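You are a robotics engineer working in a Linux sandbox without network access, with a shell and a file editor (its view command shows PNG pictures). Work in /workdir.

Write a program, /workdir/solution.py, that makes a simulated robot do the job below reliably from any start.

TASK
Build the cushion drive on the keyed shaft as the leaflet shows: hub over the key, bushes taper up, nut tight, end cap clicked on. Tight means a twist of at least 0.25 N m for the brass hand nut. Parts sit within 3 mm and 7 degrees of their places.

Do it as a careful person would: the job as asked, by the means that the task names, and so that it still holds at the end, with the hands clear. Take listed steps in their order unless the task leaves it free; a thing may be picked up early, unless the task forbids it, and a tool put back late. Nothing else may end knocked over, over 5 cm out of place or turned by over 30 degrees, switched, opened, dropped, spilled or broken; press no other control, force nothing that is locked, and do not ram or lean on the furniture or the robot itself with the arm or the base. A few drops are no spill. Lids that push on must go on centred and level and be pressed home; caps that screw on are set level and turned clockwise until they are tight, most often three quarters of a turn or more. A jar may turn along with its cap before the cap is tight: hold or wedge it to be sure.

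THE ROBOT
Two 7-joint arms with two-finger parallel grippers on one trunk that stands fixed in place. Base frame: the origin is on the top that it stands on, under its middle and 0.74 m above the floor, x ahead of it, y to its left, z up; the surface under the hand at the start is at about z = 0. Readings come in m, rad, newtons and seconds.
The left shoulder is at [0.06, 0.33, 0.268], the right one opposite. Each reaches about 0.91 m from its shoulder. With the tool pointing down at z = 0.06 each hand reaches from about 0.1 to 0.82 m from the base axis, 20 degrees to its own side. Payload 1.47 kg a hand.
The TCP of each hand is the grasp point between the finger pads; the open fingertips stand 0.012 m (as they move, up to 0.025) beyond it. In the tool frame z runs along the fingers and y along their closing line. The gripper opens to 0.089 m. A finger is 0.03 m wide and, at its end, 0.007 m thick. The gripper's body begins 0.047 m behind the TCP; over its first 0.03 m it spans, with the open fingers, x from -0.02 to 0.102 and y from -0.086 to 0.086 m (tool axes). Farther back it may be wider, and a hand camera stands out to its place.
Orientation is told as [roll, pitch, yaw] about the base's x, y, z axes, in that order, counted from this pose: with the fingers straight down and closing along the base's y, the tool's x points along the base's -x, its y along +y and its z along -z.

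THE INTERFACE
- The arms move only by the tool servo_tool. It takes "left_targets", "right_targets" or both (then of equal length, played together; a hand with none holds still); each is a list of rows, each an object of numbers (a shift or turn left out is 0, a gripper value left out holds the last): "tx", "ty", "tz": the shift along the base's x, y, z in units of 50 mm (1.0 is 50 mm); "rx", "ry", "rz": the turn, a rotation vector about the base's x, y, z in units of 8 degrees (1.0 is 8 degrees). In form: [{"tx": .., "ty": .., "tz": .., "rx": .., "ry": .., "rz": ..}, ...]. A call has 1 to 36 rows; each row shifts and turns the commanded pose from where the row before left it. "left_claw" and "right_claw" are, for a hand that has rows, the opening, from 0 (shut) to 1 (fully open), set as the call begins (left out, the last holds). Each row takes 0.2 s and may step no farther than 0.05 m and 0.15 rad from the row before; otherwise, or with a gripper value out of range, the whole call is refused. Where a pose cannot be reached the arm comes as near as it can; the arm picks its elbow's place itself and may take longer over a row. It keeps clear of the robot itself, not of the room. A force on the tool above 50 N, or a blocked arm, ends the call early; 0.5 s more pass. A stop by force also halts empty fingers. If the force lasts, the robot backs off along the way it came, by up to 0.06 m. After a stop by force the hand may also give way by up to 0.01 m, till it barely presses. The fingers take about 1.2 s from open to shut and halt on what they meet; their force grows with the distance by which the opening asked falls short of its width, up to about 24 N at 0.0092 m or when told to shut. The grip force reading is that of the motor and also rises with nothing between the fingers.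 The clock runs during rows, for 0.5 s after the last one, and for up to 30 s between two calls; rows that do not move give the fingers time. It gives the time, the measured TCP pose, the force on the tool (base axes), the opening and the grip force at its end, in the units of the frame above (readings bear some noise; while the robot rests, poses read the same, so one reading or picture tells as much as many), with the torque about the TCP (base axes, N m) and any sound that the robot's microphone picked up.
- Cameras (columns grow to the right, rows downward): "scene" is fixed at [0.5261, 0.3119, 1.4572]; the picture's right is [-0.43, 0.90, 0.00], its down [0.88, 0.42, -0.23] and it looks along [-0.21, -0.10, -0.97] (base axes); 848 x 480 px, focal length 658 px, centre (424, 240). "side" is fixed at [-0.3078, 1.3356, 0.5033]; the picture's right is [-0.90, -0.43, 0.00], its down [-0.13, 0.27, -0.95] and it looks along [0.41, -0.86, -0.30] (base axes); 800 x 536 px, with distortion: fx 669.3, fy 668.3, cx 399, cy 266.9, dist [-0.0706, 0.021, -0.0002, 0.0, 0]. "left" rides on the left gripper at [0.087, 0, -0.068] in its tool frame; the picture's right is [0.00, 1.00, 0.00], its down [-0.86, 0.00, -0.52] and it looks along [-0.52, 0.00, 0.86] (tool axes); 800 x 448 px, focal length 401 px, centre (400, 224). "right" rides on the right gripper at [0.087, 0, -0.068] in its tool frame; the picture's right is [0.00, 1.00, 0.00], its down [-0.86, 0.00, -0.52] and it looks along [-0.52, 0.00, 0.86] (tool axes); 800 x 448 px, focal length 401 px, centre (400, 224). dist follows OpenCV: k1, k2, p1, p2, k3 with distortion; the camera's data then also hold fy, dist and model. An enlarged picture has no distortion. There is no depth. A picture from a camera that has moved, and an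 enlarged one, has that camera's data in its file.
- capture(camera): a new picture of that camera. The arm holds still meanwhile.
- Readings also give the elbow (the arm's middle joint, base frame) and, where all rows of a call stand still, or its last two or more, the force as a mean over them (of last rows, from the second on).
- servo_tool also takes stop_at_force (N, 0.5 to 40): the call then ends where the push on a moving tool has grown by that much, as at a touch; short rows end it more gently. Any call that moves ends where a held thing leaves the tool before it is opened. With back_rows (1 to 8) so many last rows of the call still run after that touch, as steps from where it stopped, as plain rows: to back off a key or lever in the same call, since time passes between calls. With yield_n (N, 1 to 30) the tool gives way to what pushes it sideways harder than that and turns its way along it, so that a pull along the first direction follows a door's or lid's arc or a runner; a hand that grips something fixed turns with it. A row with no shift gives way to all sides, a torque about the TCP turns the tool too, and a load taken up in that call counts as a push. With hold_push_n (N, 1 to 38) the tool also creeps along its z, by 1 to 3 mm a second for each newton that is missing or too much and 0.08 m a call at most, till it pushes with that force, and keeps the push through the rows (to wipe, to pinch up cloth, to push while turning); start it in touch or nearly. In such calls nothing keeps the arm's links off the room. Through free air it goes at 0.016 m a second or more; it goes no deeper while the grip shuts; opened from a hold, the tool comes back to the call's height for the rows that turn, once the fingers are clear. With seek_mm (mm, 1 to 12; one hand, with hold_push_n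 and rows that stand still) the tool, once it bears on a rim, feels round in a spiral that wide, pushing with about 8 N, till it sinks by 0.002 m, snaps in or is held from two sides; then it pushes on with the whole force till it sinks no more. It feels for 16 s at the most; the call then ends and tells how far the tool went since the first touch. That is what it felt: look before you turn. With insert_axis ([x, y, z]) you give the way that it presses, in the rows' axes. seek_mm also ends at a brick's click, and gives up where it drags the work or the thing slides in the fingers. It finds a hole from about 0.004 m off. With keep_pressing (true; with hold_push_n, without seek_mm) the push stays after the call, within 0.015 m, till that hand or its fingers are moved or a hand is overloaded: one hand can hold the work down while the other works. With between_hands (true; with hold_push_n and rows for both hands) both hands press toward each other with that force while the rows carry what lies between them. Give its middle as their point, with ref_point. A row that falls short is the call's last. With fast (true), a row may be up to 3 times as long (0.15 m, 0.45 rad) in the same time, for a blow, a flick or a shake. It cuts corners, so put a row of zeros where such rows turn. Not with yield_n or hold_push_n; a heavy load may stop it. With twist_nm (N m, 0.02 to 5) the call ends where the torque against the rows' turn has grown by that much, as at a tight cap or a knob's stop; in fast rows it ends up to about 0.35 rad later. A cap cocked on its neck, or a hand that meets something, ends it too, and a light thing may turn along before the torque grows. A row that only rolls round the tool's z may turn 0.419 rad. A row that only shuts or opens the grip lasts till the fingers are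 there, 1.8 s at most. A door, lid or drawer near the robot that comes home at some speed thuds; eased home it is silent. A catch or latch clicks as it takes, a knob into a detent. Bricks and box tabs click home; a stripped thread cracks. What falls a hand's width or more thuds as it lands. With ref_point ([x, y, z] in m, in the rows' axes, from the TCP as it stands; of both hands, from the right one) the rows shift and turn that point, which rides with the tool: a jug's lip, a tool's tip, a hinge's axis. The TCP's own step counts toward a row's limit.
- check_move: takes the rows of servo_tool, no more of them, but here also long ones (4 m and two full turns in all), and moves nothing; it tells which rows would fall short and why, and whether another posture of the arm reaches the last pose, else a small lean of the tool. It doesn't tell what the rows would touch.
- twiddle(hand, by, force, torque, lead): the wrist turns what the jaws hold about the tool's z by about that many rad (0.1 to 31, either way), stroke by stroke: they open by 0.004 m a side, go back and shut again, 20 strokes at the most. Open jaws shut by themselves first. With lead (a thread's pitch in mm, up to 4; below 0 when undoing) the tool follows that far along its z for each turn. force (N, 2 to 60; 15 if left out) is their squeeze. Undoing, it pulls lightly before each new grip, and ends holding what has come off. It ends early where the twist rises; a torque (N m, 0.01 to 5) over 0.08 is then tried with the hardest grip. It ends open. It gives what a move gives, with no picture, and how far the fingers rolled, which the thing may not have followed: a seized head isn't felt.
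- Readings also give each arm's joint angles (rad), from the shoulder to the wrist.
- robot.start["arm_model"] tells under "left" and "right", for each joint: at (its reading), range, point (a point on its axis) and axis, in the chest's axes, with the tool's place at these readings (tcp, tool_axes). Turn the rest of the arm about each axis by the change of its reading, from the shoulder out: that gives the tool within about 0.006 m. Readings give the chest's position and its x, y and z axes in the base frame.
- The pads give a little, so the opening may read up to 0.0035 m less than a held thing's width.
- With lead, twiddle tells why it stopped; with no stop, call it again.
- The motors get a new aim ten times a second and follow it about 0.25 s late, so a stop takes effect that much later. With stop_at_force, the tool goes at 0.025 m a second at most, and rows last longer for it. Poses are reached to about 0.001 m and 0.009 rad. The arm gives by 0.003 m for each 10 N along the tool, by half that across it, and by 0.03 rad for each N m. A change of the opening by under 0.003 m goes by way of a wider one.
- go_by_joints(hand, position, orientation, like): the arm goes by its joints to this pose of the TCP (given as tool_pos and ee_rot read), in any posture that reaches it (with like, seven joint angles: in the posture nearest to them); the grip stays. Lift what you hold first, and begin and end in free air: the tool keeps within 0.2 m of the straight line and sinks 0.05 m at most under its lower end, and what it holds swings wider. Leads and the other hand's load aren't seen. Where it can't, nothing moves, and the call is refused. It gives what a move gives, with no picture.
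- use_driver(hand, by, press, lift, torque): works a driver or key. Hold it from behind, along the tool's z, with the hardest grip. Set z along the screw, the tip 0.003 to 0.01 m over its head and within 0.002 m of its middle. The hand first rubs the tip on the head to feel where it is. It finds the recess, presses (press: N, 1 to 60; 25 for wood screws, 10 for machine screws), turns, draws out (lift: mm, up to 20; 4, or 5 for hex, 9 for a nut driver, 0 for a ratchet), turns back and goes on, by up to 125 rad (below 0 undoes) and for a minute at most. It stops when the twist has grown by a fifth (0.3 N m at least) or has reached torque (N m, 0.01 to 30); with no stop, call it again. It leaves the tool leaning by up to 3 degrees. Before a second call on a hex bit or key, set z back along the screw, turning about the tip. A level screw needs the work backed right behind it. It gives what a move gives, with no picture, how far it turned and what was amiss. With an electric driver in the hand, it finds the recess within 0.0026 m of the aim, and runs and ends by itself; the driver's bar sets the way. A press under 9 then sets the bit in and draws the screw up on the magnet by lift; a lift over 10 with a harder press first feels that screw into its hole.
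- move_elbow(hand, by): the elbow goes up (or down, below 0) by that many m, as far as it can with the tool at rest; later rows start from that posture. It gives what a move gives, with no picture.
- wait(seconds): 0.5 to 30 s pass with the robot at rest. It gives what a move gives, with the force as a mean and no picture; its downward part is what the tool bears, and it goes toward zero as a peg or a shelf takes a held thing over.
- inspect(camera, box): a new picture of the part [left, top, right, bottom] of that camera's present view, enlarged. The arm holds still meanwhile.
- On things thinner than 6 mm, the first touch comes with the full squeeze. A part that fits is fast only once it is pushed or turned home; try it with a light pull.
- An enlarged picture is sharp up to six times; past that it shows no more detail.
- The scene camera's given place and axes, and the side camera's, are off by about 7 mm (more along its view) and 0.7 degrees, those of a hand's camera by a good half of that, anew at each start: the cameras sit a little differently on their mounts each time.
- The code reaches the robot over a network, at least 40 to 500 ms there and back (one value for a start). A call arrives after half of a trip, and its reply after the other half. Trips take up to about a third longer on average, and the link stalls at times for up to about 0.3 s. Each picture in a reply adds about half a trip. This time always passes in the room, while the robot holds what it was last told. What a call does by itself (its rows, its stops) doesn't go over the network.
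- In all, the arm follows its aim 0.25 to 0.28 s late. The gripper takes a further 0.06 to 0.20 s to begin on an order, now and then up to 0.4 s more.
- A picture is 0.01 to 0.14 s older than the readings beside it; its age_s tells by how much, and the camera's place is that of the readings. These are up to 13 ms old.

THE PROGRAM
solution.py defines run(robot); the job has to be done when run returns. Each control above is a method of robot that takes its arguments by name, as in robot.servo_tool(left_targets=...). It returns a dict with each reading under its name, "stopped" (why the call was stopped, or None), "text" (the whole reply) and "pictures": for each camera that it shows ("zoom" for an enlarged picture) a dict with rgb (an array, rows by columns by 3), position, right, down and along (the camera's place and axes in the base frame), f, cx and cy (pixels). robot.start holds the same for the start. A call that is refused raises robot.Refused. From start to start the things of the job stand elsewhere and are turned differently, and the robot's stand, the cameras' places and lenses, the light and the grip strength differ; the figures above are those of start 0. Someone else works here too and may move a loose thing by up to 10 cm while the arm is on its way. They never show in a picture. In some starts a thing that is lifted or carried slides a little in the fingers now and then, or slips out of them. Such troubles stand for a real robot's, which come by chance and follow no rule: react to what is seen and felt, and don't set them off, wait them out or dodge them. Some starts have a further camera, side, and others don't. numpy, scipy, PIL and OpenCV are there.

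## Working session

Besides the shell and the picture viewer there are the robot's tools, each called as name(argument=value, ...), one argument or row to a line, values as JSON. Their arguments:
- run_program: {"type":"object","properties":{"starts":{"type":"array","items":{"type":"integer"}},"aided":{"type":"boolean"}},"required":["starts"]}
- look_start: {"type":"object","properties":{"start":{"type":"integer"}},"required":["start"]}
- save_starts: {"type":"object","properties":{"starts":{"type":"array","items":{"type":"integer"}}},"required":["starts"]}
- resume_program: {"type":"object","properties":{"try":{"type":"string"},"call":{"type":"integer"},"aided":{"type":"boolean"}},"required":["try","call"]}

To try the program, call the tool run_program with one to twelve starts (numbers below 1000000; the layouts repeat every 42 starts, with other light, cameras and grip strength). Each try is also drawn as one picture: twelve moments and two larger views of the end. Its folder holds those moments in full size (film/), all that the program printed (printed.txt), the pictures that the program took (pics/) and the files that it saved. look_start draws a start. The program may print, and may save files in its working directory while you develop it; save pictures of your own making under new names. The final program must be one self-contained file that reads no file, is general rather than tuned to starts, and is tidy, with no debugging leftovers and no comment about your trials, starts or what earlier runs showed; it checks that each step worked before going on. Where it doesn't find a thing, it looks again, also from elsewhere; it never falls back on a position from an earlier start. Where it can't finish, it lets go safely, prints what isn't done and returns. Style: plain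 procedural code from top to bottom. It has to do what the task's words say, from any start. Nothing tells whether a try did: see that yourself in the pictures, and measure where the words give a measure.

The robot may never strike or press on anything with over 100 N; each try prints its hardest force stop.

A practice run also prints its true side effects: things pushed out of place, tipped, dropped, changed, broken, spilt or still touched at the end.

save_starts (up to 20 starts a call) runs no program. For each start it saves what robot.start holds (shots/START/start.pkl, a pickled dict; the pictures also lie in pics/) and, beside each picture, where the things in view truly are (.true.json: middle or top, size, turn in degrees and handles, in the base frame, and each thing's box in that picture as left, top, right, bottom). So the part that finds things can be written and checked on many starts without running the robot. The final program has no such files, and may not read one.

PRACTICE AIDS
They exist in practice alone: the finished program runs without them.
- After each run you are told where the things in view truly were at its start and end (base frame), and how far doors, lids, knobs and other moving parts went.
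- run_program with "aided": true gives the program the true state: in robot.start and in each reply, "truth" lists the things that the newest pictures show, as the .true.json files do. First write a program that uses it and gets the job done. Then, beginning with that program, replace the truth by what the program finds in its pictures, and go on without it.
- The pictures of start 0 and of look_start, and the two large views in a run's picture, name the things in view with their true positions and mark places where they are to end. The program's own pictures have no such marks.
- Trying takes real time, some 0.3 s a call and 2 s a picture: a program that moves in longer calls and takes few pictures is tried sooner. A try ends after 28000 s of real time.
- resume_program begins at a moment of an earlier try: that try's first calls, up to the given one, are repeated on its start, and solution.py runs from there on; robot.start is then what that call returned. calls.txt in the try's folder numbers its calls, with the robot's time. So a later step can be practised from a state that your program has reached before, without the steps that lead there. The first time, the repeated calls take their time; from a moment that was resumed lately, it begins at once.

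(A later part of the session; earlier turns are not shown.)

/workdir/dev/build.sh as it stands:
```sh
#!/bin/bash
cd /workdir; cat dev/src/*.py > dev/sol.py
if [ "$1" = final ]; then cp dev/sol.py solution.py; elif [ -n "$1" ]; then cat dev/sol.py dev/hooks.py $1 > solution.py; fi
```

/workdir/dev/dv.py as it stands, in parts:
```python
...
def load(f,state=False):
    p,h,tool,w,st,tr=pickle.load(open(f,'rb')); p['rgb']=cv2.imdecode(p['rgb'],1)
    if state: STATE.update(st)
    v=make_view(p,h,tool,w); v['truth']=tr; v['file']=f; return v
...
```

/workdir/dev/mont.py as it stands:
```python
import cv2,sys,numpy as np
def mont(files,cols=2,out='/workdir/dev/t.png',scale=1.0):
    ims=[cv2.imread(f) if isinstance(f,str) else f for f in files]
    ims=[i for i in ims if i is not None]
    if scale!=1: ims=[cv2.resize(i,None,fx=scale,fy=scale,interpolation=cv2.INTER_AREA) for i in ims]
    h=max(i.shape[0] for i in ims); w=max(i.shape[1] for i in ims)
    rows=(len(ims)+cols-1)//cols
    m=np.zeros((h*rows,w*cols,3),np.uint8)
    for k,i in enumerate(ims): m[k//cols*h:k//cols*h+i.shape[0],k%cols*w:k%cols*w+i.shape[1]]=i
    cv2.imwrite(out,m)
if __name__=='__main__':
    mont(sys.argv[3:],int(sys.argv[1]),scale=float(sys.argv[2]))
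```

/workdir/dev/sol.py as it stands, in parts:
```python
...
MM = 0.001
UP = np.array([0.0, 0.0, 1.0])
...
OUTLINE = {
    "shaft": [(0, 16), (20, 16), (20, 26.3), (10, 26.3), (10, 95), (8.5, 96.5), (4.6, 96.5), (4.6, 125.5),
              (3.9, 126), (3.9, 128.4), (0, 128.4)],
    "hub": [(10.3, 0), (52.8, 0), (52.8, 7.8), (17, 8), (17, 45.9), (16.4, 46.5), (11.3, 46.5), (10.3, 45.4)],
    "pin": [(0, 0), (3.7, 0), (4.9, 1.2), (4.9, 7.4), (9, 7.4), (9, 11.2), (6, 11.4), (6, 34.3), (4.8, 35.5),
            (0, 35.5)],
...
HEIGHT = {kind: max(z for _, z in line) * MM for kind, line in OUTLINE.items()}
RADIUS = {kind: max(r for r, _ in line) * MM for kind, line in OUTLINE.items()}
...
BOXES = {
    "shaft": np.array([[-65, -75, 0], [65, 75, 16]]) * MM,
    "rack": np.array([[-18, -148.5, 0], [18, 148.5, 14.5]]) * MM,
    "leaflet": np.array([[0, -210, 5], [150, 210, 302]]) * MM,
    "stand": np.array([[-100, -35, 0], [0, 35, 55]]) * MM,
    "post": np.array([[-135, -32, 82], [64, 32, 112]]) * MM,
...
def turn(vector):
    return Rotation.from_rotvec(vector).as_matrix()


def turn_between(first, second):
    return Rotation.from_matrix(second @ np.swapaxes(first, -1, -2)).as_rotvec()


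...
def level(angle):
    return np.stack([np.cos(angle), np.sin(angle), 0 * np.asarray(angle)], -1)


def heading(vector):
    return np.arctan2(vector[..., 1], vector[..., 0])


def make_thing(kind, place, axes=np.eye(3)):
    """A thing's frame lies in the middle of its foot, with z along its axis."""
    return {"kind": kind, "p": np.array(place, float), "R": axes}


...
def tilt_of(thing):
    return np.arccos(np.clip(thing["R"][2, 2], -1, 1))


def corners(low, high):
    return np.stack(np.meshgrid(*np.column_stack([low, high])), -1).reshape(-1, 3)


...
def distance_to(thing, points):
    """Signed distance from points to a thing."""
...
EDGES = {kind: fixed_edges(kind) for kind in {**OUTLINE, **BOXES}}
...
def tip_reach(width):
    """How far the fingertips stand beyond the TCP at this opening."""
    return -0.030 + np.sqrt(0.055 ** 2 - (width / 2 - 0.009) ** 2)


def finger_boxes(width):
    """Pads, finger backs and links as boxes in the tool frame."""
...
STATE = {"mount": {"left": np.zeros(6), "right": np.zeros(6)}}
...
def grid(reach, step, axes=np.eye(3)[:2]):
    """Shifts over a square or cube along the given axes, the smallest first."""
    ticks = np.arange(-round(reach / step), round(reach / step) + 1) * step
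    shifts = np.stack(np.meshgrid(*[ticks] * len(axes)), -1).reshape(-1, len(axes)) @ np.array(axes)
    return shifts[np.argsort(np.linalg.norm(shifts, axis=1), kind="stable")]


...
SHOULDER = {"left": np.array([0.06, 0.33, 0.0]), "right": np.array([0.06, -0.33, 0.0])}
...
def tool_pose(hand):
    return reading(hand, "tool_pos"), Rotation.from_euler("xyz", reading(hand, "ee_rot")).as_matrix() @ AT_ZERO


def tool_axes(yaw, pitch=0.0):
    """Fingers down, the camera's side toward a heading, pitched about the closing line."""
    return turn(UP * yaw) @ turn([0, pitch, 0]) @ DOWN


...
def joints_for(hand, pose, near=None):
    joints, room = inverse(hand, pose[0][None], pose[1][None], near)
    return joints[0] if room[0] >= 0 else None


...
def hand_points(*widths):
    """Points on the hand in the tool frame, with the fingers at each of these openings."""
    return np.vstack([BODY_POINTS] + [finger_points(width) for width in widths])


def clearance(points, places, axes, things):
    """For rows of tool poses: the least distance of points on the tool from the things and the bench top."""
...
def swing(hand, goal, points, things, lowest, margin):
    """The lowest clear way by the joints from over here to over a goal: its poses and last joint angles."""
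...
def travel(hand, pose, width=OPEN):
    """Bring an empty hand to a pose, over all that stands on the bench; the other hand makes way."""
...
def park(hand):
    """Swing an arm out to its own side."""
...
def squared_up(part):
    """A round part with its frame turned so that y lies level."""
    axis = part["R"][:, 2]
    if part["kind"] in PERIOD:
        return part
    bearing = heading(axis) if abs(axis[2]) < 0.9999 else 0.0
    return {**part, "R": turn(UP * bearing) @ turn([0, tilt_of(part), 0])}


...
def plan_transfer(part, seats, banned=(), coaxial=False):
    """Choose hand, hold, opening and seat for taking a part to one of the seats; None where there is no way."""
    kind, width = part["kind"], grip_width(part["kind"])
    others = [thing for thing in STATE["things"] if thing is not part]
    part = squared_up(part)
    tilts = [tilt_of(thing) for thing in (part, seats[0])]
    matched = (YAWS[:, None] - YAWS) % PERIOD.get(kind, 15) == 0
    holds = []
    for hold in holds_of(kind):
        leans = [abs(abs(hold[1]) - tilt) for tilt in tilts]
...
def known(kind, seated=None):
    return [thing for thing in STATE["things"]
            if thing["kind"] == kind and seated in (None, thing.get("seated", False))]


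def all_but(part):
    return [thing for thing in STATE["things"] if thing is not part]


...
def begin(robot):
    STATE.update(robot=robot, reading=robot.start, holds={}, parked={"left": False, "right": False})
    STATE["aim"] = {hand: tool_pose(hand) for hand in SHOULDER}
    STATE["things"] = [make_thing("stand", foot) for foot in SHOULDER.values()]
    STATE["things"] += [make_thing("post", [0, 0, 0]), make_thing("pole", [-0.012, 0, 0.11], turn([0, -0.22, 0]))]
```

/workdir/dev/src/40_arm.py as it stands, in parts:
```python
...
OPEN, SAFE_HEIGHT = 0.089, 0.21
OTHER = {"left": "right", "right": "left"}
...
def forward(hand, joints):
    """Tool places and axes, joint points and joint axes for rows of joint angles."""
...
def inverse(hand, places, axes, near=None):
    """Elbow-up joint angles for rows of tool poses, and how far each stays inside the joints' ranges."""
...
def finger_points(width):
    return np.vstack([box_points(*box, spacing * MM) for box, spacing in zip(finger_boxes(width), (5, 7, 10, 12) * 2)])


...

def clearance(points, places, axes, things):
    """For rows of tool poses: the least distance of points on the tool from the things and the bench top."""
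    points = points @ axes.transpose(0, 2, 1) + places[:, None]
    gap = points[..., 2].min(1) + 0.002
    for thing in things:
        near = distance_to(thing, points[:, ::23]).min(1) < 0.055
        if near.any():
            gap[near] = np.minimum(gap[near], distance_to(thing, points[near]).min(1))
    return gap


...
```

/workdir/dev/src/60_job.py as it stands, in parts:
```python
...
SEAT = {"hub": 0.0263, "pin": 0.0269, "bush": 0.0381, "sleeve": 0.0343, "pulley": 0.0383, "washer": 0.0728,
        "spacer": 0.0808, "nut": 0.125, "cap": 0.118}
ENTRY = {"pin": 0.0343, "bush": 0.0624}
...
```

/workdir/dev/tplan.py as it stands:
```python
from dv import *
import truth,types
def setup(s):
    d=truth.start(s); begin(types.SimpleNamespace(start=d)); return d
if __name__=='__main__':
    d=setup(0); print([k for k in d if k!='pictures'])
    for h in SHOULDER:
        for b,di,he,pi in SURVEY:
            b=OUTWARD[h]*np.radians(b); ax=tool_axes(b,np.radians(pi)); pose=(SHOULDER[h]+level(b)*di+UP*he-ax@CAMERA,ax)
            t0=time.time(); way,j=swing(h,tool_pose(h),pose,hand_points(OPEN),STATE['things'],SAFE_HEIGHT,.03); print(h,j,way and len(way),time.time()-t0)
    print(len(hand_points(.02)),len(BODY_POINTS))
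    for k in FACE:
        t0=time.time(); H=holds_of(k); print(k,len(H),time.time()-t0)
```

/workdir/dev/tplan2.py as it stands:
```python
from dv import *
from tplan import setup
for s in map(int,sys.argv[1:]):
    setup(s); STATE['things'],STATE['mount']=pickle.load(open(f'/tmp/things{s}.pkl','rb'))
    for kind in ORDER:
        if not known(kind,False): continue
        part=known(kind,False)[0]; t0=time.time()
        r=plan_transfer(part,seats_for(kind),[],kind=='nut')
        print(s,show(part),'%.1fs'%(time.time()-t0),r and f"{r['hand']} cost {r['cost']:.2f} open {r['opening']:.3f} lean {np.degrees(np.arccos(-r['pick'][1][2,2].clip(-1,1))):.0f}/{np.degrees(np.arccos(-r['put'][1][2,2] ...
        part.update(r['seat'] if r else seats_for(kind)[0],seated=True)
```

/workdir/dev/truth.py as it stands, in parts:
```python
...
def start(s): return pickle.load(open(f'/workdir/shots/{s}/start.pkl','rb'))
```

```bash
cd /workdir/dev; cat truth.py; python3 - <<'E'
from dv import *
import truth,json
L=[]
for s in range(42):
    seen={}
    for f in glob.glob(f'/workdir/shots/{s}/pics/*.true.json'):
        d=json.load(open(f)); d=d if isinstance(d,list) else d.get('things',d)
        for t in d:
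            c=t.get('centre',t.get('middle')); seen[(t['name'],tuple(c))]=1
    for (n,c) in seen:
        for h in SHOULDER:
            r=np.linalg.norm((np.array(c)-SHOULDER[h])[:2])
            if r<.15: L.append((round(r,3),s,n,c,h))
for l in sorted(L): print(l)
E
```

```text
import json,glob,pickle
def things(s):
    out={}
    for f in glob.glob(f'/workdir/shots/{s}/pics/*.true.json'):
        for t in json.load(open(f))['things']:
            out[(t['name'],tuple(t['centre']))]=t
    return list(out.values())
def start(s): return pickle.load(open(f'/workdir/shots/{s}/start.pkl','rb'))
(np.float64(0.071), 34, 'drive pin', (0.059, 0.259, 0.018), 'left')
(np.float64(0.078), 20, 'drive pin', (0.092, 0.401, 0.018), 'left')
(np.float64(0.086), 28, 'drive pin', (0.075, 0.415, 0.018), 'left')
(np.float64(0.087), 19, 'drive pin', (0.055, 0.243, 0.018), 'left')
(np.float64(0.088), 0, 'drive pin', (0.096, 0.41, 0.018), 'left')
(np.float64(0.101), 33, 'drive pin', (0.144, 0.274, 0.018), 'left')
(np.float64(0.106), 31, 'red rubber bush', (0.15, -0.386, 0.011), 'right')
(np.float64(0.108), 19, 'drive pin', (0.16, 0.372, 0.008), 'left')
(np.float64(0.11), 35, 'thick steel washer', (0.139, -0.254, 0.004), 'right')
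(np.float64(0.111), 39, 'red rubber bush', (0.171, 0.335, 0.011), 'left')
(np.float64(0.112), 15, 'drive pin', (0.168, 0.3, 0.008), 'left')
(np.float64(0.113), 30, 'drive pin', (0.146, 0.256, 0.018), 'left')
(np.float64(0.113), 38, 'drive pin', (0.172, 0.314, 0.018), 'left')
(np.float64(0.119), 39, 'drive pin', (0.15, 0.252, 0.018), 'left')
(np.float64(0.122), 13, 'thick steel washer', (0.118, -0.223, 0.004), 'right')
(np.float64(0.124), 16, 'red rubber bush', (0.184, 0.325, 0.011), 'left')
(np.float64(0.124), 38, 'thick steel washer', (0.182, -0.351, 0.004), 'right')
(np.float64(0.126), 9, 'drive pin', (0.17, 0.391, 0.018), 'left')
(np.float64(0.128), 24, 'small steel hub', (0.183, 0.364, 0.023), 'left')
(np.float64(0.128), 26, 'red rubber bush', (0.103, -0.451, 0.011), 'right')
(np.float64(0.129), 28, 'red rubber bush', (0.189, -0.338, 0.011), 'right')
(np.float64(0.131), 15, 'bronze bearing sleeve', (0.138, 0.225, 0.019), 'left')
(np.float64(0.132), 5, 'red rubber bush', (0.029, -0.202, 0.011), 'right')
(np.float64(0.133), 6, 'drive pin', (0.161, 0.244, 0.018), 'left')
(np.float64(0.133), 31, 'bronze bearing sleeve', (0.185, 0.286, 0.019), 'left')
(np.float64(0.133), 33, 'bronze bearing sleeve', (0.173, 0.4, 0.019), 'left')
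(np.float64(0.134), 14, 'thick steel washer', (0.169, -0.252, 0.004), 'right')
(np.float64(0.136), 3, 'small steel hub', (0.195, 0.318, 0.023), 'left')
(np.float64(0.137), 29, 'thick steel washer', (0.193, -0.299, 0.004), 'right')
(np.float64(0.141), 21, 'drive pin', (0.2, 0.313, 0.018), 'left')
(np.float64(0.142), 2, 'drive pin', (0.094, 0.192, 0.018), 'left')
(np.float64(0.142), 35, 'drive pin', (0.146, 0.443, 0.018), 'left')
(np.float64(0.143), 20, 'small steel hub', (0.112, 0.197, 0.023), 'left')
(np.float64(0.144), 16, 'drive pin', (0.161, 0.227, 0.018), 'left')
(np.float64(0.145), 19, 'red rubber bush', (0.12, -0.198, 0.011), 'right')
(np.float64(0.145), 36, 'drive pin', (0.166, 0.429, 0.018), 'left')
(np.float64(0.146), 20, 'drive pin', (0.203, 0.361, 0.018), 'left')
(np.float64(0.147), 0, 'small steel hub', (0.107, 0.191, 0.023), 'left')
(np.float64(0.147), 0, 'thick steel washer', (0.136, -0.204, 0.004), 'right')
(np.float64(0.147), 27, 'bronze bearing sleeve', (0.195, 0.273, 0.019), 'left')
(np.float64(0.148), 14, 'small steel hub', (0.188, 0.256, 0.023), 'left')
(np.float64(0.148), 18, 'small steel hub', (0.128, 0.198, 0.023), 'left')
(np.float64(0.149), 2, 'drive pin', (0.16, 0.219, 0.018), 'left')
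(np.float64(0.149), 8, 'drive pin', (0.209, 0.341, 0.018), 'left')
(np.float64(0.149), 32, 'red rubber bush', (0.133, -0.2, 0.011), 'right')
```

```bash
cd /workdir/dev; cat > p_probe.py <<'E'


def rows_for(start, poses):
    rows = []
    for goal in poses:
        row = np.r_[(goal[0] - start[0]) / 0.05, np.degrees(turn_between(start[1], goal[1])) / 8]
        rows.append(dict(zip(("tx", "ty", "tz", "rx", "ry", "rz"), row.tolist()))); start = goal
    return rows

def run(robot):
    begin(robot)
    park("right")
    first = robot.start["left_tool_pos"][0] > 0.392 and robot.start["left_tool_pos"][0] < 0.393
    hand = "left"
    travel(hand, (np.array([0.35, 0.33, 0.25]), tool_axes(0)), 0.02)
    out = []
    for r in ((0.071, 0.087, 0.11) if first else (0.078, 0.1, 0.125)):
      for yaw in range(-180, 180, 15):
        for pitch in (0, -15, 15, -30, 30, -45, 45, -60, 60):
            R = tool_axes(np.radians(yaw), np.radians(pitch))
            p = SHOULDER[hand] + [r, 0, 0.018] - R[:, 2] * 0.022
            j = joints_for(hand, (p, R))
            if j is None: continue
            gap = clearance(hand_points(0.02), p[None], R[None], STATE["things"])[0]
            if gap < 0.001: continue
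            out_pose = (p + [0.1, 0, 0.1], R)
            way, _ = swing(hand, out_pose, hand_points(0.02), STATE["things"], 0.21, 0.02)
            if way is None: continue
            way = way[::1 + len(way) // 8] + [way[-1], (p + [0.05, 0, 0.05], R), (p, R)]
            try:
                rep = robot.check_move(left_targets=rows_for(tool_pose(hand), way))
            except robot.Refused as e:
                rep = {"text": "REFUSED " + str(e)}
            out.append((p, R, j, len(way), rep, r, yaw, pitch))
    _pk.dump(out, open("probe.pkl", "wb"))
E
./build.sh /workdir/dev/p_probe.py
```

```text
(no output)
```

run_program(
  starts=[0,2],
)

```text
start 0: the program ran to its end; ended at 26 s after 73 calls; force stops 0; side effects: none; picture: runs/012_start0/film.png
truly, at the start (base frame, m): small steel hub middle [0.107, 0.191, 0.023], turned -137.0 degrees; drive pin middle [0.414, 0.071, 0.018], turned 148.0 degrees; red rubber bush middle [0.369, 0.349, 0.011], turned 19.0 degrees; drive pin middle [0.504, 0.329, 0.018], turned -37.0 degrees; red rubber bush middle [0.376, 0.015, 0.011], turned 22.0 degrees; drive pin middle [0.355, 0.5, 0.018], turned 110.0 degrees; red rubber bush middle [0.474, 0.075, 0.011], turned 148.0 degrees; drive pin middle [0.096, 0.41, 0.018], turned -54.0 degrees; red rubber bush middle [0.19, 0.081, 0.011], turned 65.0 degrees; drive pin middle [0.23, 0.557, 0.018], turned -100.0 degrees; red rubber bush middle [0.292, 0.304, 0.011], turned 107.0 degrees; drive pin middle [0.518, 0.184, 0.018], turned -168.0 degrees; red rubber bush middle [0.352, -0.177, 0.011], turned -124.0 degrees; bronze bearing sleeve middle [0.396, 0.6, 0.019], turned 110.0 degrees; blue pulley middle [0.219, -0.032, 0.016],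 turned 13.0 degrees; thick steel washer middle [0.136, -0.204, 0.004], turned 18.0 degrees
truly, at the end (base frame, m): small steel hub middle [0.107, 0.191, 0.023], turned -137.0 degrees; drive pin middle [0.414, 0.071, 0.018], turned 148.0 degrees; red rubber bush middle [0.369, 0.349, 0.011], turned 19.0 degrees; drive pin middle [0.504, 0.329, 0.018], turned -37.0 degrees; red rubber bush middle [0.376, 0.015, 0.011], turned 22.0 degrees; drive pin middle [0.355, 0.5, 0.018], turned 110.0 degrees; red rubber bush middle [0.474, 0.075, 0.011], turned 148.0 degrees; drive pin middle [0.096, 0.41, 0.018], turned -54.0 degrees; red rubber bush middle [0.19, 0.081, 0.011], turned 65.0 degrees; drive pin middle [0.23, 0.557, 0.018], turned -100.0 degrees; red rubber bush middle [0.292, 0.304, 0.011], turned 107.0 degrees; drive pin middle [0.518, 0.184, 0.018], turned -168.0 degrees; red rubber bush middle [0.352, -0.177, 0.011], turned -124.0 degrees; bronze bearing sleeve middle [0.396, 0.6, 0.019], turned 110.0 degrees; blue pulley middle [0.219, -0.032, 0.016], turned 13.0 degrees; thick steel washer middle [0.136, -0.204, 0.004], turned 18.0 degrees

start 2: the program ran to its end; ended at 42 s after 97 calls; force stops 0; side effects: none; picture: runs/012_start2/film.png
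truly, at the start (base frame, m): small steel hub middle [0.147, 0.064, 0.023], turned -154.0 degrees; drive pin middle [0.094, 0.192, 0.018], turned 43.0 degrees; red rubber bush middle [0.442, -0.106, 0.011], turned 67.0 degrees; drive pin middle [0.16, 0.219, 0.018], turned 164.0 degrees; red rubber bush middle [0.438, -0.158, 0.011], turned -20.0 degrees; drive pin middle [0.314, 0.315, 0.018], turned -107.0 degrees; red rubber bush middle [0.469, -0.207, 0.011], turned 87.0 degrees; drive pin middle [0.346, 0.109, 0.018], turned 18.0 degrees; red rubber bush middle [0.467, -0.255, 0.011], turned -60.0 degrees; drive pin middle [0.332, -0.13, 0.019], turned -26.0 degrees; red rubber bush middle [0.481, -0.32, 0.011], turned -14.0 degrees; drive pin middle [0.401, -0.226, 0.018], turned -177.0 degrees; red rubber bush middle [0.272, -0.341, 0.011], turned -86.0 degrees; bronze bearing sleeve middle [0.378, 0.329, 0.019], turned -176.0 degrees; blue pulley middle [0.128, -0.167, 0.016], turned -69.0 degrees; thick steel washer middle [0.325, -0.169, 0.004], turned -151.0 degrees
truly, at the end (base frame, m): small steel hub middle [0.147, 0.064, 0.023], turned -154.0 degrees; drive pin middle [0.094, 0.192, 0.018], turned 43.0 degrees; red rubber bush middle [0.442, -0.106, 0.011], turned 67.0 degrees; drive pin middle [0.16, 0.219, 0.018], turned 164.0 degrees; red rubber bush middle [0.438, -0.158, 0.011], turned -20.0 degrees; drive pin middle [0.314, 0.315, 0.018], turned -107.0 degrees; red rubber bush middle [0.469, -0.207, 0.011], turned 87.0 degrees; drive pin middle [0.346, 0.109, 0.018], turned 18.0 degrees; red rubber bush middle [0.467, -0.255, 0.011], turned -60.0 degrees; drive pin middle [0.332, -0.13, 0.019], turned -26.0 degrees; red rubber bush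 middle [0.481, -0.32, 0.011], turned -14.0 degrees; drive pin middle [0.401, -0.226, 0.018], turned -177.0 degrees; red rubber bush middle [0.272, -0.341, 0.011], turned -86.0 degrees; bronze bearing sleeve middle [0.378, 0.329, 0.019], turned -176.0 degrees; blue pulley middle [0.128, -0.167, 0.016], turned -69.0 degrees; thick steel washer middle [0.325, -0.169, 0.004], turned -151.0 degrees
```

```bash
cd /workdir/dev; cat > tprobe2.py <<'E'
from dv import *
import re
P=[o for s in (0,2) for o in pickle.load(open(f'../runs/012_start{s}/probe.pkl','rb'))]
for r in sorted({o[5] for o in P}):
    print('r',r,' yaw:',*['%4d'%y for y in range(-180,180,15)])
    for pi in (-60,-45,-30,-15,0,15,30,45,60):
        L=[]
        for y in range(-180,180,15):
            o=[o for o in P if o[5:]==(r,y,pi)]
            if not o: L.append('   .'); continue
            t=o[0][4]['text']; m=re.search(r'short by ([\d.]+)',t)
            L.append('  ok' if 'every' in t else ('j' if 'joint' in t else 'a' if 'another' in t else ' ')+'%3d'%(float(m[1])*1000))
        print('   pitch %4d'%pi,*L)
E
python3 tprobe2.py
```

```text
r 0.071  yaw: -180 -165 -150 -135 -120 -105  -90  -75  -60  -45  -30  -15    0   15   30   45   60   75   90  105  120  135  150  165
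   pitch  -60    .    .    .    .    .    .    .    .    .    .    .    .    .    .    .    .    .    .    .    .    .    .    .    .
   pitch  -45    .    .    .    .    .    .    .    .    .    .    .    .    .    .    .    .    .    .    .    .    .    .    .    .
   pitch  -30    .    .    .    .    .    .    .    .    .    .    .    .    .    .    .    .    .    .    .    .    .    .    .    .
   pitch  -15    .    .    .    .    .    .    .    .    .    .    .    .    .    .    .    .    .    .    .    .    .    .    .    .
   pitch    0    .    .    .    .    .    .    .    .    .    .    .    .    .    .    .    .    .    .    .    .    .    .    .    .
   pitch   15    .    .    .    .    .    .    .    .    .    .    .    .    .    .    .    .    .    .    .    .    .    .    .    .
   pitch   30    .    .    .    .    .    .    .    .    .    .   48   44   40   44   48    .    .    .    .    .    .    .    .    .
   pitch   45    .    .    .    .    .    .    .    .    .    .   47   41   37   43   47    .    .    .    .    .    .    .    .    .
   pitch   60    .    .    .    .    .    .    .    .    .    .    .    .    .    .    .    .    .    .    .    .    .    .    .    .
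r 0.078  yaw: -180 -165 -150 -135 -120 -105  -90  -75  -60  -45  -30  -15    0   15   30   45   60   75   90  105  120  135  150  165
   pitch  -60    .    .    .    .    .    .    .    .    .    .    .    .    .    .    .    .    .    .    .    .    .    .    .    .
   pitch  -45    .    .    .   40    .    .    .    .    .    .    .    .    .    .    .    .    .    .    .    .    .   40    .    .
   pitch  -30    .    .    .    .    .    .    .    .    .    .    .    .    .    .    .    .    .    .    .    .    .    .    .    .
   pitch  -15    .    .    .    .    .    .    .    .    .    .    .    .    .    .    .    .    .    .    .    .    .    .    .    .
   pitch    0    .    .    .    .    .    .    .    .    .    .    .    .    .    .    .    .    .    .    .    .    .    .    .    .
   pitch   15    .    .    .    .    .    .    .    .    .    .    .    .    .    .    .    .    .    .    .    .    .    .    .    .
   pitch   30    .    .    .    .    .    .    .    .    .    .   38   34   29   34   38    .    .    .    .    .    .    .    .    .
   pitch   45    .    .    .    .    .    .    .    .    .   40   39   31   27   32   38   40    .    .    .    .    .    .    .    .
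   pitch   60    .    .    .    .    .    .    .    .    .    .    .    .    .    .    .    .    .    .    .    .    .    .    .    .
r 0.087  yaw: -180 -165 -150 -135 -120 -105  -90  -75  -60  -45  -30  -15    0   15   30   45   60   75   90  105  120  135  150  165
   pitch  -60    .    .    .    .    .    .    .    .    .    .    .    .    .    .    .    .    .    .    .    .    .    .    .    .
   pitch  -45    .    .    .   28   29   29    .    .    .    .    .    .    .    .    .    .    .    .    .   35   29   28    .    .
   pitch  -30    .    .    .    .    .    .    .    .    .    .    .    .    .    .    .    .    .    .    .    .    .    .    .    .
   pitch  -15    .    .    .    .    .    .    .    .    .    .    .    .    .    .    .    .    .    .    .    .    .    .    .    .
   pitch    0    .    .    .    .    .    .    .    .    .    .    .    .    .    .    .    .    .    .    .    .    .    .    .    .
   pitch   15    .    .    .    .    .    .    .    .    .    .    .    .    .    .    .    .    .    .    .    .    .    .    .    .
   pitch   30    .    .    .    .    .    .    .    .    .   28   26   22   16   22   26   28    .    .    .    .    .    .    .    .
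   pitch   45    .    .    .    .    .    .    .   32   29   29   27   19   15   18   26   29   29   28    .    .    .    .    .    .
   pitch   60    .    .    .    .    .    .    .    .    .    .    .    .    .    .    .    .    .    .    .    .    .    .    .    .
r 0.1  yaw: -180 -165 -150 -135 -120 -105  -90  -75  -60  -45  -30  -15    0   15   30   45   60   75   90  105  120  135  150  165
   pitch  -60    .    .    .    .    .    .    .    .    .    .    .    .    .    .    .    .    .    .    .    .    .    .    .    .
   pitch  -45    .    .    . a  9    9   12   40    .    .    .    .    .    .    .    .    .    .    .   40   12    9 a  7    .    .
   pitch  -30    .    .    .    8    9    .    .    .    .    .    .    .    .    .    .    .    .    .    .    .    9   24    .    .
   pitch  -15    .    .    .    .    .    .    .    .    .    .    .    .    .    .    .    .    .    .    .    .    .    .    .    .
   pitch    0    .    .    .    .    .    .    .    .    .    .    .    .    .    .    .    .    .    .    .    .    .    .    .    .
   pitch   15    .    .    .    .    .    .    .    .    .    .    .    .    .    .    .    .    .    .    .    .    .    .    .    .
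   pitch   30    .    .    .    .    .    .    .    .    9    6   ok   ok   ok   ok   ok    6    9    .    .    .    .    .    .    .
   pitch   45    .    .    .    .    .    .   39   10   11 a 11 a  8   ok   ok   ok a  8 a  9   11   13   39    .    .    .    .    .
   pitch   60    .    .    .    .    .    .    .    .    .    .    .    .    .    .    .    .    .    .    .    .    .    .    .    .
r 0.11  yaw: -180 -165 -150 -135 -120 -105  -90  -75  -60  -45  -30  -15    0   15   30   45   60   75   90  105  120  135  150  165
   pitch  -60    .    .    .    .    .    .    .    .    .    .    .    .    .    .    .    .    .    .    .    .    .    .    .    .
   pitch  -45    .    .    .   ok   ok   ok   30    .    .    .    .    .    .    .    .    .    .    .   30   ok   ok   ok    .    .
   pitch  -30    .    .    6   ok   ok    .    .    .    .    .    .    .    .    .    .    .    .    .    .    .   ok   ok   12    .
   pitch  -15    .    .    .    .    .    .    .    .    .    .    .    .    .    .    .    .    .    .    .    .    .    .    .    .
   pitch    0    .    .    .    .    .    .    .    .    .    .    .    .    .    .    .    .    .    .    .    .    .    .    .    .
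   pitch   15    .    .    .    .    .    .    .    .    .    .    .    .    .    .    .    .    .    .    .    .    .    .    .    .
   pitch   30    .    .    .    .    .    .    .    .   ok   ok   ok   ok   ok   ok   ok   ok   ok    .    .    .    .    .    .    .
   pitch   45    .    .    .    .    .    .   30   ok   ok   ok   ok   ok   ok   ok   ok   ok   ok   ok   30    .    .    .    .    .
   pitch   60    .    .    .    .    .    .    .    .    .    .    .    .    .    .    .    .    .    .    .    .    .    .    .    .
r 0.125  yaw: -180 -165 -150 -135 -120 -105  -90  -75  -60  -45  -30  -15    0   15   30   45   60   75   90  105  120  135  150  165
   pitch  -60    .    .    .    .    .    .    .    .    .    .    .    .    .    .    .    .    .    .    .    .    .    .    .    .
   pitch  -45    .    .   ok   ok   ok   ok   10   37    .    .    .    .    .    .    .    .    .   35    8   ok   ok   ok   ok    .
   pitch  -30    .    .   ok   ok   ok   ok    .    .    .    .    .    .    .    .    .    .    .    .    .   ok   ok   ok   ok    .
   pitch  -15    .    .    .    .    .    .    .    .    .    .    .    .    .    .    .    .    .    .    .    .    .    .    .    .
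   pitch    0    .    .    .    .    .    .    .    .    .    .    .    .    .    .    .    .    .    .    .    .    .    .    .    .
   pitch   15    .    .    .    .    .    .    .    .    .    .    .    .    .    .    .    .    .    .    .    .    .    .    .    .
   pitch   30    .    .    .    .    .    .    .   ok   ok   ok   ok   ok   ok   ok   ok   ok   ok   ok    .    .    .    .    .    .
   pitch   45    .    .    .    .    .   35    8   ok   ok   ok   ok   ok   ok   ok   ok   ok   ok   ok    8   35    .    .    .    .
   pitch   60    .    .    .    .    .    .    .    .    .    .    .    .    .    .    .    .    .    .    .    .    .    .    .    .
```

```bash
cd /workdir/dev
cat > src/50_plan.py <<'E'


# ---------------------------------------------------------------- planning

# The face by which a part is held: its radius and its lowest and highest point, in mm.
FACE = {"hub": (17, 26, 46), "pin": (6, 12, 34.3), "bush": (11, 1, 17), "sleeve": (21, 18, 37),
        "pulley": (26.9, 19, 32), "washer": (26, 0.5, 7.5), "spacer": (15.9, 2, 16.5), "nut": (19.6, 6, 18),
        "cap": (9.5, 1, 13.5)}
# The turn after which a part fits its place again; parts not named fit at any turn.
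PERIOD = {"hub": 360, "pulley": 60}
YAWS = np.arange(0, 360, 15)
YAW_TURNS = turn(np.radians(YAWS)[:, None] * UP)
STEEPEST = np.radians(62)
# The arms keep their hands this far from the axes of their stands.
STAND_ROOM = 0.088


def grip_width(kind):
    return 2 * FACE[kind][0] * MM


def holds_of(kind):
    """For each pitch of the tool against a part: the tool's axes, its places in the part's frame and their costs."""
    if kind not in STATE["holds"]:
        _, low, high = np.array(FACE[kind]) * MM
        line = np.linspace(low, high, 50)[:, None] * UP
        tip, fingers = tip_reach(grip_width(kind)), hand_points(grip_width(kind) + 0.003)
        tips = grid(0.024, 0.0015, np.eye(3)[::2]) + UP * (low + high) / 2
        tips, STATE["holds"][kind] = tips[abs(tips[:, 0]) < 0.013], []
        for pitch in np.radians(np.arange(-180, 180, 10)):
            axes = tool_axes(0, pitch)
            local, places = (line - tips[:, None]) @ axes, tips - axes[:, 2] * tip
            touch = (abs(local[..., 0]) < 0.014) & (local[..., 2] < -0.0005) & (local[..., 2] > -0.03)
            length = touch.mean(1) * (high - low)
            fits = length > min(0.007, 0.6 * (high - low))
            fits[fits] = distance_to(make_thing(kind, [0, 0, 0]), fingers @ axes.T + places[fits, None]).min(1) > 0.0011
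            costs = np.maximum(min(0.014, high - low) - length, 0) / 0.008 + length / 0.1 + abs(tips[:, 0]) / 0.02
            STATE["holds"][kind].append((axes, places[fits], costs[fits]))
    return STATE["holds"][kind]


def squared_up(part):
    """A round part with its frame turned so that y lies level."""
    axis = part["R"][:, 2]
    if part["kind"] in PERIOD:
        return part
    bearing = heading(axis) if abs(axis[2]) < 0.9999 else 0.0
    return {**part, "R": turn(UP * bearing) @ turn([0, tilt_of(part), 0])}


def likely_holds(part, seat, coaxial):
    """A few holds at each pitch that keep the fingers off the ground at both ends: (least cost, cost, place, axes)."""
    holds, pad = [], corners(*finger_boxes(grip_width(part["kind"]))[0])
    for axes, places, costs in holds_of(part["kind"]):
        pads, leans, room = pad @ axes.T + places[:, None], [], 1.0
        for thing in (part, seat):
            ups = thing["R"][2] @ YAW_TURNS
            up = ups[(ups @ axes[:, 2]).argmin()]
            leans.append(np.arccos(np.clip(-up @ axes[:, 2], -1, 1)))
            room = np.minimum(room, (pads @ up).min(1) - (EDGES[part["kind"]][:, :3] @ up).min())
        fits = (room > 0.0012) & ((abs(places[:, 0]) < 1e-4) & (axes[2, 2] < -0.999) | (not coaxial))
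        if max(leans) < STEEPEST and fits.any():
            costs = np.where(fits, costs + np.maximum(1 - room / 0.004, 0), np.inf)
            choices = {(costs + 200 * places @ way).argmin() for way in (0 * UP, axes[:, 2] * UP, axes[:, 2] * [1, 0, 0])}
            holds += [(costs[i] + sum(leans), costs[i], places[i], axes) for i in choices]
    return sorted(holds, key=lambda hold: hold[0])


def rate_poses(parts, hold, widths, things, wanted):
    """The tool's poses round parts for one hold, with a cost that is endless where the hand doesn't fit."""
    frames = np.vstack([part["R"] @ YAW_TURNS for part in parts])
    places = frames @ hold[0] + np.repeat([part["p"] for part in parts], len(YAWS), 0)
    axes = frames @ hold[1]
    lean = np.arccos(np.clip(-axes[:, 2, 2], -1, 1))
    gaps = np.where((lean < STEEPEST) & (abs(axes[:, 2, 1]) < 0.1), 1.0, 0.0)
    opened = hand_points(widths[-1])
    for foot in SHOULDER.values():
        if np.linalg.norm(parts[0]["p"] - foot) < 0.25:
            away = np.linalg.norm((opened @ axes.transpose(0, 2, 1) + places[:, None] - foot)[..., :2], axis=2)
            gaps *= away.min(1) > STAND_ROOM
    for points, back in ((finger_points(widths[-1]), 0), (hand_points(*widths), 0), (opened, 0.03)):
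        fits = gaps > 0.001
        if fits.any():
            gaps[fits] = np.minimum(gaps[fits], clearance(points - UP * back, places[fits], axes[fits], things))
    return places, axes, np.where(gaps > 0.001, lean + 2 * np.maximum(1 - gaps / wanted, 0) ** 2, np.inf)


def rate_reach(hand, places, axes, costs, banned):
    """Add how hard the poses are for an arm to reach; gives the wrist's angles too."""
    costs, wrist = costs.copy(), np.zeros(len(costs))
    for bad_hand, (place, bad_axes) in banned:
        if bad_hand == hand:
            costs[(np.linalg.norm(places - place, axis=1) < 0.03) & (np.sum(axes * bad_axes, (1, 2)) > 2.9)] = np.inf
    reach = np.linalg.norm((places - 0.27 * axes[:, :, 2] - SHOULDER[hand])[:, :2], axis=1)
    fits = np.isfinite(costs) & (reach > 0.13) & (reach < 0.68)
    costs[~fits] = np.inf
    if fits.any():
        joints, room = inverse(hand, places[fits], axes[fits])
        points = forward(hand, joints)[2]
        links = np.concatenate([np.linspace(points[:, 3], points[:, 4], 10), np.linspace(points[:, 5], places[fits], 6)])
        pole = known("pole")[0]
        clear = ((np.linalg.norm(((links - pole["p"]) @ pole["R"])[..., :2], axis=2).min(0) > 0.11)
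                 & (np.linalg.norm((links - SHOULDER[OTHER[hand]])[..., :2], axis=2).min(0) > 0.21)
                 & (joints[:, 3] < 2.9) & (room > 0.1))
        costs[fits] += (np.where(clear, np.maximum(0.4 - room, 0), np.inf) + 0.3 * abs(joints[:, 4])
                        + 10 * np.maximum(0.2 - reach[fits], 0) + 4 * np.maximum(reach[fits] - 0.5, 0))
        wrist[fits] = joints[:, 6]
    return costs, wrist


def plan_transfer(part, seats, banned=(), coaxial=False):
    """Choose hand, hold, opening and seat for taking a part to one of the seats; None where there is no way."""
    width, others, part = grip_width(part["kind"]), all_but(part), squared_up(part)
    matched = np.tile((YAWS[:, None] - YAWS) % PERIOD.get(part["kind"], 15) == 0, len(seats))
    openings = [(0, [width, width + 0.014]), (0.6, [width, width + 0.007]), (0.8, np.linspace(width, OPEN, 7))]
    best = {"cost": np.inf}
    for least, hold_cost, *hold in likely_holds(part, seats[0], coaxial):
        if 1.3 * least + 0.4 > best["cost"]:
            break
        puts, put_costs = None, {}
        for extra, widths in openings:
            if least + extra + 0.4 > best["cost"]:
                break
            picks = rate_poses([part], hold, widths, others, 0.007)
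            for hand in SHOULDER:
                pick_cost, pick_wrist = rate_reach(hand, *picks, banned)
                if hold_cost + extra + pick_cost.min() >= best["cost"]:
                    continue
                puts = puts or rate_poses(seats, hold, [width, width + 0.006], others, 0.004)
                put_cost, put_wrist = put_costs[hand] = put_costs.get(hand) or rate_reach(hand, *puts, banned)
                costs = np.where(matched, pick_cost[:, None] + put_cost, np.inf) + hold_cost + extra
                costs += 0.15 * abs(pick_wrist[:, None] - put_wrist) + 0.3 * STATE["parked"][hand]
                i, j = np.unravel_index(costs.argmin(), costs.shape)
                if costs[i, j] < best["cost"]:
                    best = {"cost": costs[i, j], "hand": hand, "opening": widths[-1], "seat": seats[j // len(YAWS)],
                            "pick": (picks[0][i], picks[1][i]), "put": (puts[0][j], puts[1][j])}
    return best if "hand" in best else None
E
python3 - <<'E'
s=open('src/40_arm.py').read()
s=s.replace('''    for thing in things:
        near = distance_to(thing, points[:, ::23]).min(1) < 0.055
        if near.any():
            gap[near] = np.minimum(gap[near], distance_to(thing, points[near]).min(1))
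    return gap''','''    points = points.reshape(-1, 3)
    for thing in things:
        low, high = bounds(thing)
        near = np.nonzero(np.all((points > low - 0.03) & (points < high + 0.03), axis=1))[0]
        np.minimum.at(gap, near * len(gap) // len(points), distance_to(thing, points[near]))
    return gap''')
s=s.replace('''def clearance(points''','''def bounds(thing):
    """The low and the high corner of a box round a thing, in the base frame."""
    kind = thing["kind"]
    ends = [corners(*BOXES[kind])] if kind in BOXES else []
    if kind in OUTLINE:
        ends.append(corners([-RADIUS[kind], -RADIUS[kind], 0], [RADIUS[kind], RADIUS[kind], HEIGHT[kind]]))
    ends = np.vstack(ends) @ thing["R"].T + thing["p"]
    return ends.min(0), ends.max(0)


def clearance(points''')
open('src/40_arm.py','w').write(s)
E
./build.sh; ls /tmp/things*; time python3 tplan2.py 19 2 | cut -c1-170
```

```text
/tmp/things0.pkl
/tmp/things11.pkl
/tmp/things12.pkl
/tmp/things19.pkl
/tmp/things2.pkl
/tmp/things20.pkl
/tmp/things31.pkl
19 hub [283.3 194.7   0. ] tilt 0.0 hd -14 yaw 25.6 m 0.55 3.2s left cost 1.46 open 0.048 lean 20/20 tipz 30.0
19 pin [326.3 496.5   0. ] tilt 0.0 hd 36 yaw 0.0 m 0.69 1.0s left cost 0.20 open 0.026 lean 0/0 tipz 18.7
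19 pin [546.  358.9   0. ] tilt 0.0 hd 139 yaw 0.0 m 0.59 0.4s left cost 0.15 open 0.026 lean 0/0 tipz 18.7
19 pin [487.1 369.9  -0. ] tilt 0.0 hd -111 yaw -0.0 m 0.53 0.3s left cost 0.16 open 0.026 lean 0/0 tipz 18.6
19 pin [ 55.1 242.5  -0. ] tilt 0.0 hd -26 yaw -0.0 m 0.48 1.1s left cost 4.15 open 0.089 lean 50/50 tipz 27.7
19 pin [219.2  90.6  10.3] tilt 97.0 hd -179 yaw 0.9 m 0.40 1.0s left cost 5.45 open 0.026 lean 47/50 tipz 4.4
19 pin [144.1 363.9  10.3] tilt 97.0 hd 27 yaw -152.7 m 0.38 0.5s None
19 bush [ 408.2 -231.6   -0. ] tilt 0.0 hd -106 yaw 0.0 m 0.74 0.9s right cost 0.40 open 0.036 lean 0/0 tipz 4.5
19 bush [459.   28.2   0. ] tilt 0.0 hd 2 yaw 0.0 m 0.73 0.4s left cost 0.40 open 0.036 lean 0/0 tipz 4.5
19 bush [447.9  85.4   0. ] tilt 0.0 hd 57 yaw -0.0 m 0.72 0.3s left cost 0.40 open 0.036 lean 0/0 tipz 4.5
19 bush [388.6   7.4  -0. ] tilt 0.0 hd 104 yaw 0.0 m 0.72 0.2s right cost 0.49 open 0.036 lean 0/0 tipz 4.5
19 bush [ 119.7 -197.9    0. ] tilt 0.0 hd -140 yaw 0.0 m 0.72 2.3s right cost 3.17 open 0.036 lean 40/40 tipz 7.7
19 bush [450.9 198.1   0. ] tilt 0.0 hd -28 yaw 0.0 m 0.71 0.1s left cost 0.61 open 0.036 lean 0/0 tipz 4.5
19 sleeve [280.3 406.3   0. ] tilt 0.0 hd 76 yaw 0.0 m 0.72 8.2s left cost 2.50 open 0.056 lean 20/20 tipz 32.1
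19 pulley [ 321.6 -113.2   -0. ] tilt 0.0 hd -82 yaw 6.9 m 0.76 1.8s right cost 1.77 open 0.068 lean 0/0 tipz 24.0
19 washer [ 469.6 -100.5   -0. ] tilt 0.0 hd 71 yaw 0.0 m 0.63 0.7s right cost 0.99 open 0.066 lean 0/0 tipz 2.5
19 spacer [ 414. -333.   -0.] tilt 0.0 hd 20 yaw 0.0 m 0.60 0.7s right cost 0.46 open 0.046 lean 0/0 tipz 4.7
19 nut [ 465.8 -187.3   -0. ] tilt 0.0 hd 105 yaw 0.0 m 0.70 0.6s right cost 0.15 open 0.053 lean 0/0 tipz 4.5
19 cap [350.8 326.5   0. ] tilt 0.0 hd -69 yaw 0.0 m 0.69 9.6s None
2 hub [147.8  64.5  -0. ] tilt 0.0 hd -152 yaw 55.7 m 0.63 1.9s right cost 1.23 open 0.048 lean 0/0 tipz 37.5
2 pin [ 400.7 -225.2   -0. ] tilt 0.0 hd 142 yaw -0.0 m 0.57 0.8s right cost 0.15 open 0.026 lean 0/0 tipz 18.6
2 pin [ 94.3 192.6  -0. ] tilt 0.0 hd -52 yaw -0.0 m 0.54 1.0s left cost 1.64 open 0.026 lean 30/30 tipz 15.3
2 pin [160.3 220.1  -0. ] tilt 0.0 hd -153 yaw -0.0 m 0.52 1.0s left cost 1.63 open 0.026 lean 30/30 tipz 15.3
2 pin [314.  316.3   0. ] tilt 0.0 hd -100 yaw 0.0 m 0.52 0.4s left cost 0.79 open 0.026 lean 10/10 tipz 18.3
2 pin [346.7 109.9   0. ] tilt 0.0 hd 169 yaw -0.0 m 0.50 0.2s left cost 0.16 open 0.026 lean 0/0 tipz 18.7
2 pin [ 330.5 -143.4    8.7] tilt 53.1 hd 81 yaw 89.7 m 0.48 1.0s right cost 2.72 open 0.026 lean 7/60 tipz 20.6
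2 bush [ 480.9 -318.9   -0. ] tilt 0.0 hd -105 yaw -0.0 m 0.75 0.6s right cost 0.40 open 0.036 lean 0/0 tipz 4.5
2 bush [ 438.8 -157.3   -0. ] tilt 0.0 hd 152 yaw 0.0 m 0.74 0.3s right cost 0.40 open 0.036 lean 0/0 tipz 4.5
2 bush [ 442.2 -105.8   -0. ] tilt 0.0 hd 143 yaw 0.0 m 0.73 0.2s right cost 0.40 open 0.036 lean 0/0 tipz 4.5
2 bush [ 469.3 -206.4   -0. ] tilt 0.0 hd 2 yaw 0.0 m 0.73 0.2s right cost 0.41 open 0.036 lean 0/0 tipz 4.5
2 bush [ 467.3 -254.5   -0. ] tilt 0.0 hd -132 yaw 0.0 m 0.73 0.2s right cost 0.53 open 0.036 lean 0/0 tipz 4.5
2 bush [ 271.8 -340.2   -0. ] tilt 0.0 hd -51 yaw -0.0 m 0.72 1.1s left cost 2.25 open 0.036 lean 10/10 tipz 7.1
2 sleeve [378.1 329.8   0. ] tilt 0.0 hd 170 yaw 0.0 m 0.74 2.0s left cost 0.91 open 0.056 lean 0/0 tipz 29.0
2 pulley [ 128.3 -166.3   -0. ] tilt 0.0 hd 177 yaw 21.3 m 0.78 2.3s right cost 2.50 open 0.068 lean 30/30 tipz 24.1
2 washer [ 325.2 -168.2   -0. ] tilt 0.0 hd -28 yaw 0.0 m 0.71 0.5s right cost 1.06 open 0.066 lean 0/0 tipz 2.5
2 spacer [ 164.6 -441.8   -0. ] tilt 0.0 hd 75 yaw -0.0 m 0.62 1.7s right cost 2.38 open 0.046 lean 30/30 tipz 9.0
2 nut [ 349.7 -311.1   -0. ] tilt 0.0 hd 94 yaw -0.0 m 0.77 0.4s right cost 0.26 open 0.053 lean 0/0 tipz 4.5
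2 cap [483.7 243.1   0. ] tilt 0.0 hd -104 yaw -0.0 m 0.72 7.6s None
real	0m57.962s
user	0m58.153s
sys	0m0.232s
```

```bash
cd /workdir/dev; python3 - <<'E'
s=open('src/50_plan.py').read()
s=s.replace("costs = np.maximum(min(0.014, high - low) - length, 0) / 0.008 + length / 0.1 + abs(tips[:, 0]) / 0.02",
 "costs = (np.maximum(min(0.014, high - low) - length, 0) / 0.007) ** 2 + length / 0.1 + abs(tips[:, 0]) / 0.02")
s=s.replace("""            choices = {(costs + 200 * places @ way).argmin() for way in (0 * UP, axes[:, 2] * UP, axes[:, 2] * [1, 0, 0])}
""","""            choices = {(costs + places @ (axes[:, 2] * shallow)).argmin() for shallow in (0, 130, [500, 0, 0], 500 * UP)}
""")
s=s.replace("& (joints[:, 3] < 2.9) & (room > 0.1))","& (room > 0.08))")
s=s.replace('''FACE = {"hub": (17, 26, 46), "pin": (6, 12, 34.3), "bush": (11, 1, 17), "sleeve": (21, 18, 37),
        "pulley": (26.9, 19, 32),''','''FACE = {"hub": (17, 33, 46), "pin": (6, 12, 34.3), "bush": (11, 1, 17), "sleeve": (21, 26, 37),
        "pulley": (26.9, 23.5, 32),''')
open('src/50_plan.py','w').write(s)
s=open('src/60_job.py').read()
s=s.replace('"nut": 0.125, "cap": 0.118}','"nut": 0.0978, "cap": 0.118}')
open('src/60_job.py','w').write(s)
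E
./build.sh; cat > tprobe3.py <<'E'
from dv import *
from tplan import setup
setup(0)
P=[o[:5] for r in ('011','012') for s in (0,2) for o in pickle.load(open(f'../runs/{r}_start{s}/probe.pkl','rb'))]
pl=np.array([o[0] for o in P]); ax=np.array([o[1] for o in P]); ok=np.array(['every' in o[4]['text'] for o in P])
c=np.zeros(len(P))
for f in SHOULDER.values():
    c[np.linalg.norm((hand_points(.02)@ax.transpose(0,2,1)+pl[:,None]-f)[...,:2],axis=2).min(1)<STAND_ROOM]=np.inf
c,_=rate_reach('left',pl,ax,c,[]); acc=np.isfinite(c)
print('acc&ok',(acc&ok).sum(),'acc&bad',(acc&~ok).sum(),'rej&ok',(~acc&ok).sum(),'rej&bad',(~acc&~ok).sum())
for i in np.nonzero(acc&~ok)[0]: print(P[i][0].round(2),P[i][2].round(2),c[i].round(2),P[i][3],P[i][4]['text'][27:120])
E
python3 tprobe3.py; time python3 tplan2.py 19 2 0 20 | grep -v "0/0" | cut -c1-170
```

```text
acc&ok 603 acc&bad 1 rej&ok 283 rej&bad 177
[0.29 0.46 0.04] [-0.27 -0.23  0.09  3.08 -1.85  0.64  2.74] 1.25 8  row 8 (row 8: joint 4 at its end (1 is at the shoulder); short by 0.11 m and 0.0 rad; anothe
19 pin [ 55.1 242.5  -0. ] tilt 0.0 hd -26 yaw -0.0 m 0.48 0.4s left cost 2.53 open 0.089 lean 30/30 tipz 16.8
19 pin [219.2  90.6  10.3] tilt 97.0 hd -179 yaw 0.9 m 0.40 1.0s left cost 5.40 open 0.026 lean 47/50 tipz 4.8
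19 pin [144.1 363.9  10.3] tilt 97.0 hd 27 yaw -152.7 m 0.38 0.5s None
19 bush [ 119.7 -197.9    0. ] tilt 0.0 hd -140 yaw 0.0 m 0.72 1.2s right cost 2.32 open 0.036 lean 20/20 tipz 7.5
2 pin [ 94.3 192.6  -0. ] tilt 0.0 hd -52 yaw -0.0 m 0.54 0.8s left cost 1.37 open 0.026 lean 20/20 tipz 18.6
2 pin [160.3 220.1  -0. ] tilt 0.0 hd -153 yaw -0.0 m 0.52 1.0s left cost 1.46 open 0.026 lean 20/20 tipz 18.6
2 pin [ 330.5 -143.4    8.7] tilt 53.1 hd 81 yaw 89.7 m 0.48 0.6s right cost 1.97 open 0.026 lean 3/50 tipz 21.7
2 bush [ 271.8 -340.2   -0. ] tilt 0.0 hd -51 yaw -0.0 m 0.72 1.0s right cost 1.64 open 0.036 lean 10/10 tipz 7.1
2 pulley [ 128.3 -166.3   -0. ] tilt 0.0 hd 177 yaw 21.3 m 0.78 2.4s right cost 1.56 open 0.068 lean 20/20 tipz 24.9
2 spacer [ 164.6 -441.8   -0. ] tilt 0.0 hd 75 yaw -0.0 m 0.62 1.3s right cost 1.93 open 0.046 lean 20/20 tipz 7.8
0 hub [105.6 190.8   0. ] tilt 0.0 hd -134 yaw 13.1 m 0.68 1.6s left cost 1.59 open 0.048 lean 20/20 tipz 30.5
0 pin [ 95.  410.9   0. ] tilt 0.0 hd 144 yaw 0.0 m 0.61 0.4s left cost 2.31 open 0.089 lean 30/30 tipz 16.8
0 washer [ 135.2 -204.     0. ] tilt 0.0 hd -19 yaw -0.0 m 0.78 1.3s None
20 hub [112.5 197.4  -0. ] tilt 0.0 hd -79 yaw 46.9 m 0.65 1.2s left cost 1.49 open 0.048 lean 20/20 tipz 30.5
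20 pin [202.8 361.3   0. ] tilt 0.0 hd -102 yaw 0.0 m 0.53 1.0s left cost 1.28 open 0.026 lean 20/20 tipz 18.6
20 pin [ 92.  401.7  -0. ] tilt 0.0 hd 61 yaw -0.0 m 0.53 0.9s None
20 pin [653.6 748.5  10.3] tilt 97.0 hd 173 yaw -6.5 m 0.40 0.6s left cost 5.60 open 0.026 lean 57/40 tipz 2.5
20 bush [ 158.1 -181.8   -0. ] tilt 0.0 hd -172 yaw 0.0 m 0.74 2.0s right cost 2.13 open 0.036 lean 10/10 tipz 5.6
20 nut [409.3 356.8  19.5] tilt 90.0 hd -131 yaw -111.6 m 0.29 0.3s None
real	0m46.649s
user	0m47.426s
sys	0m0.093s
```

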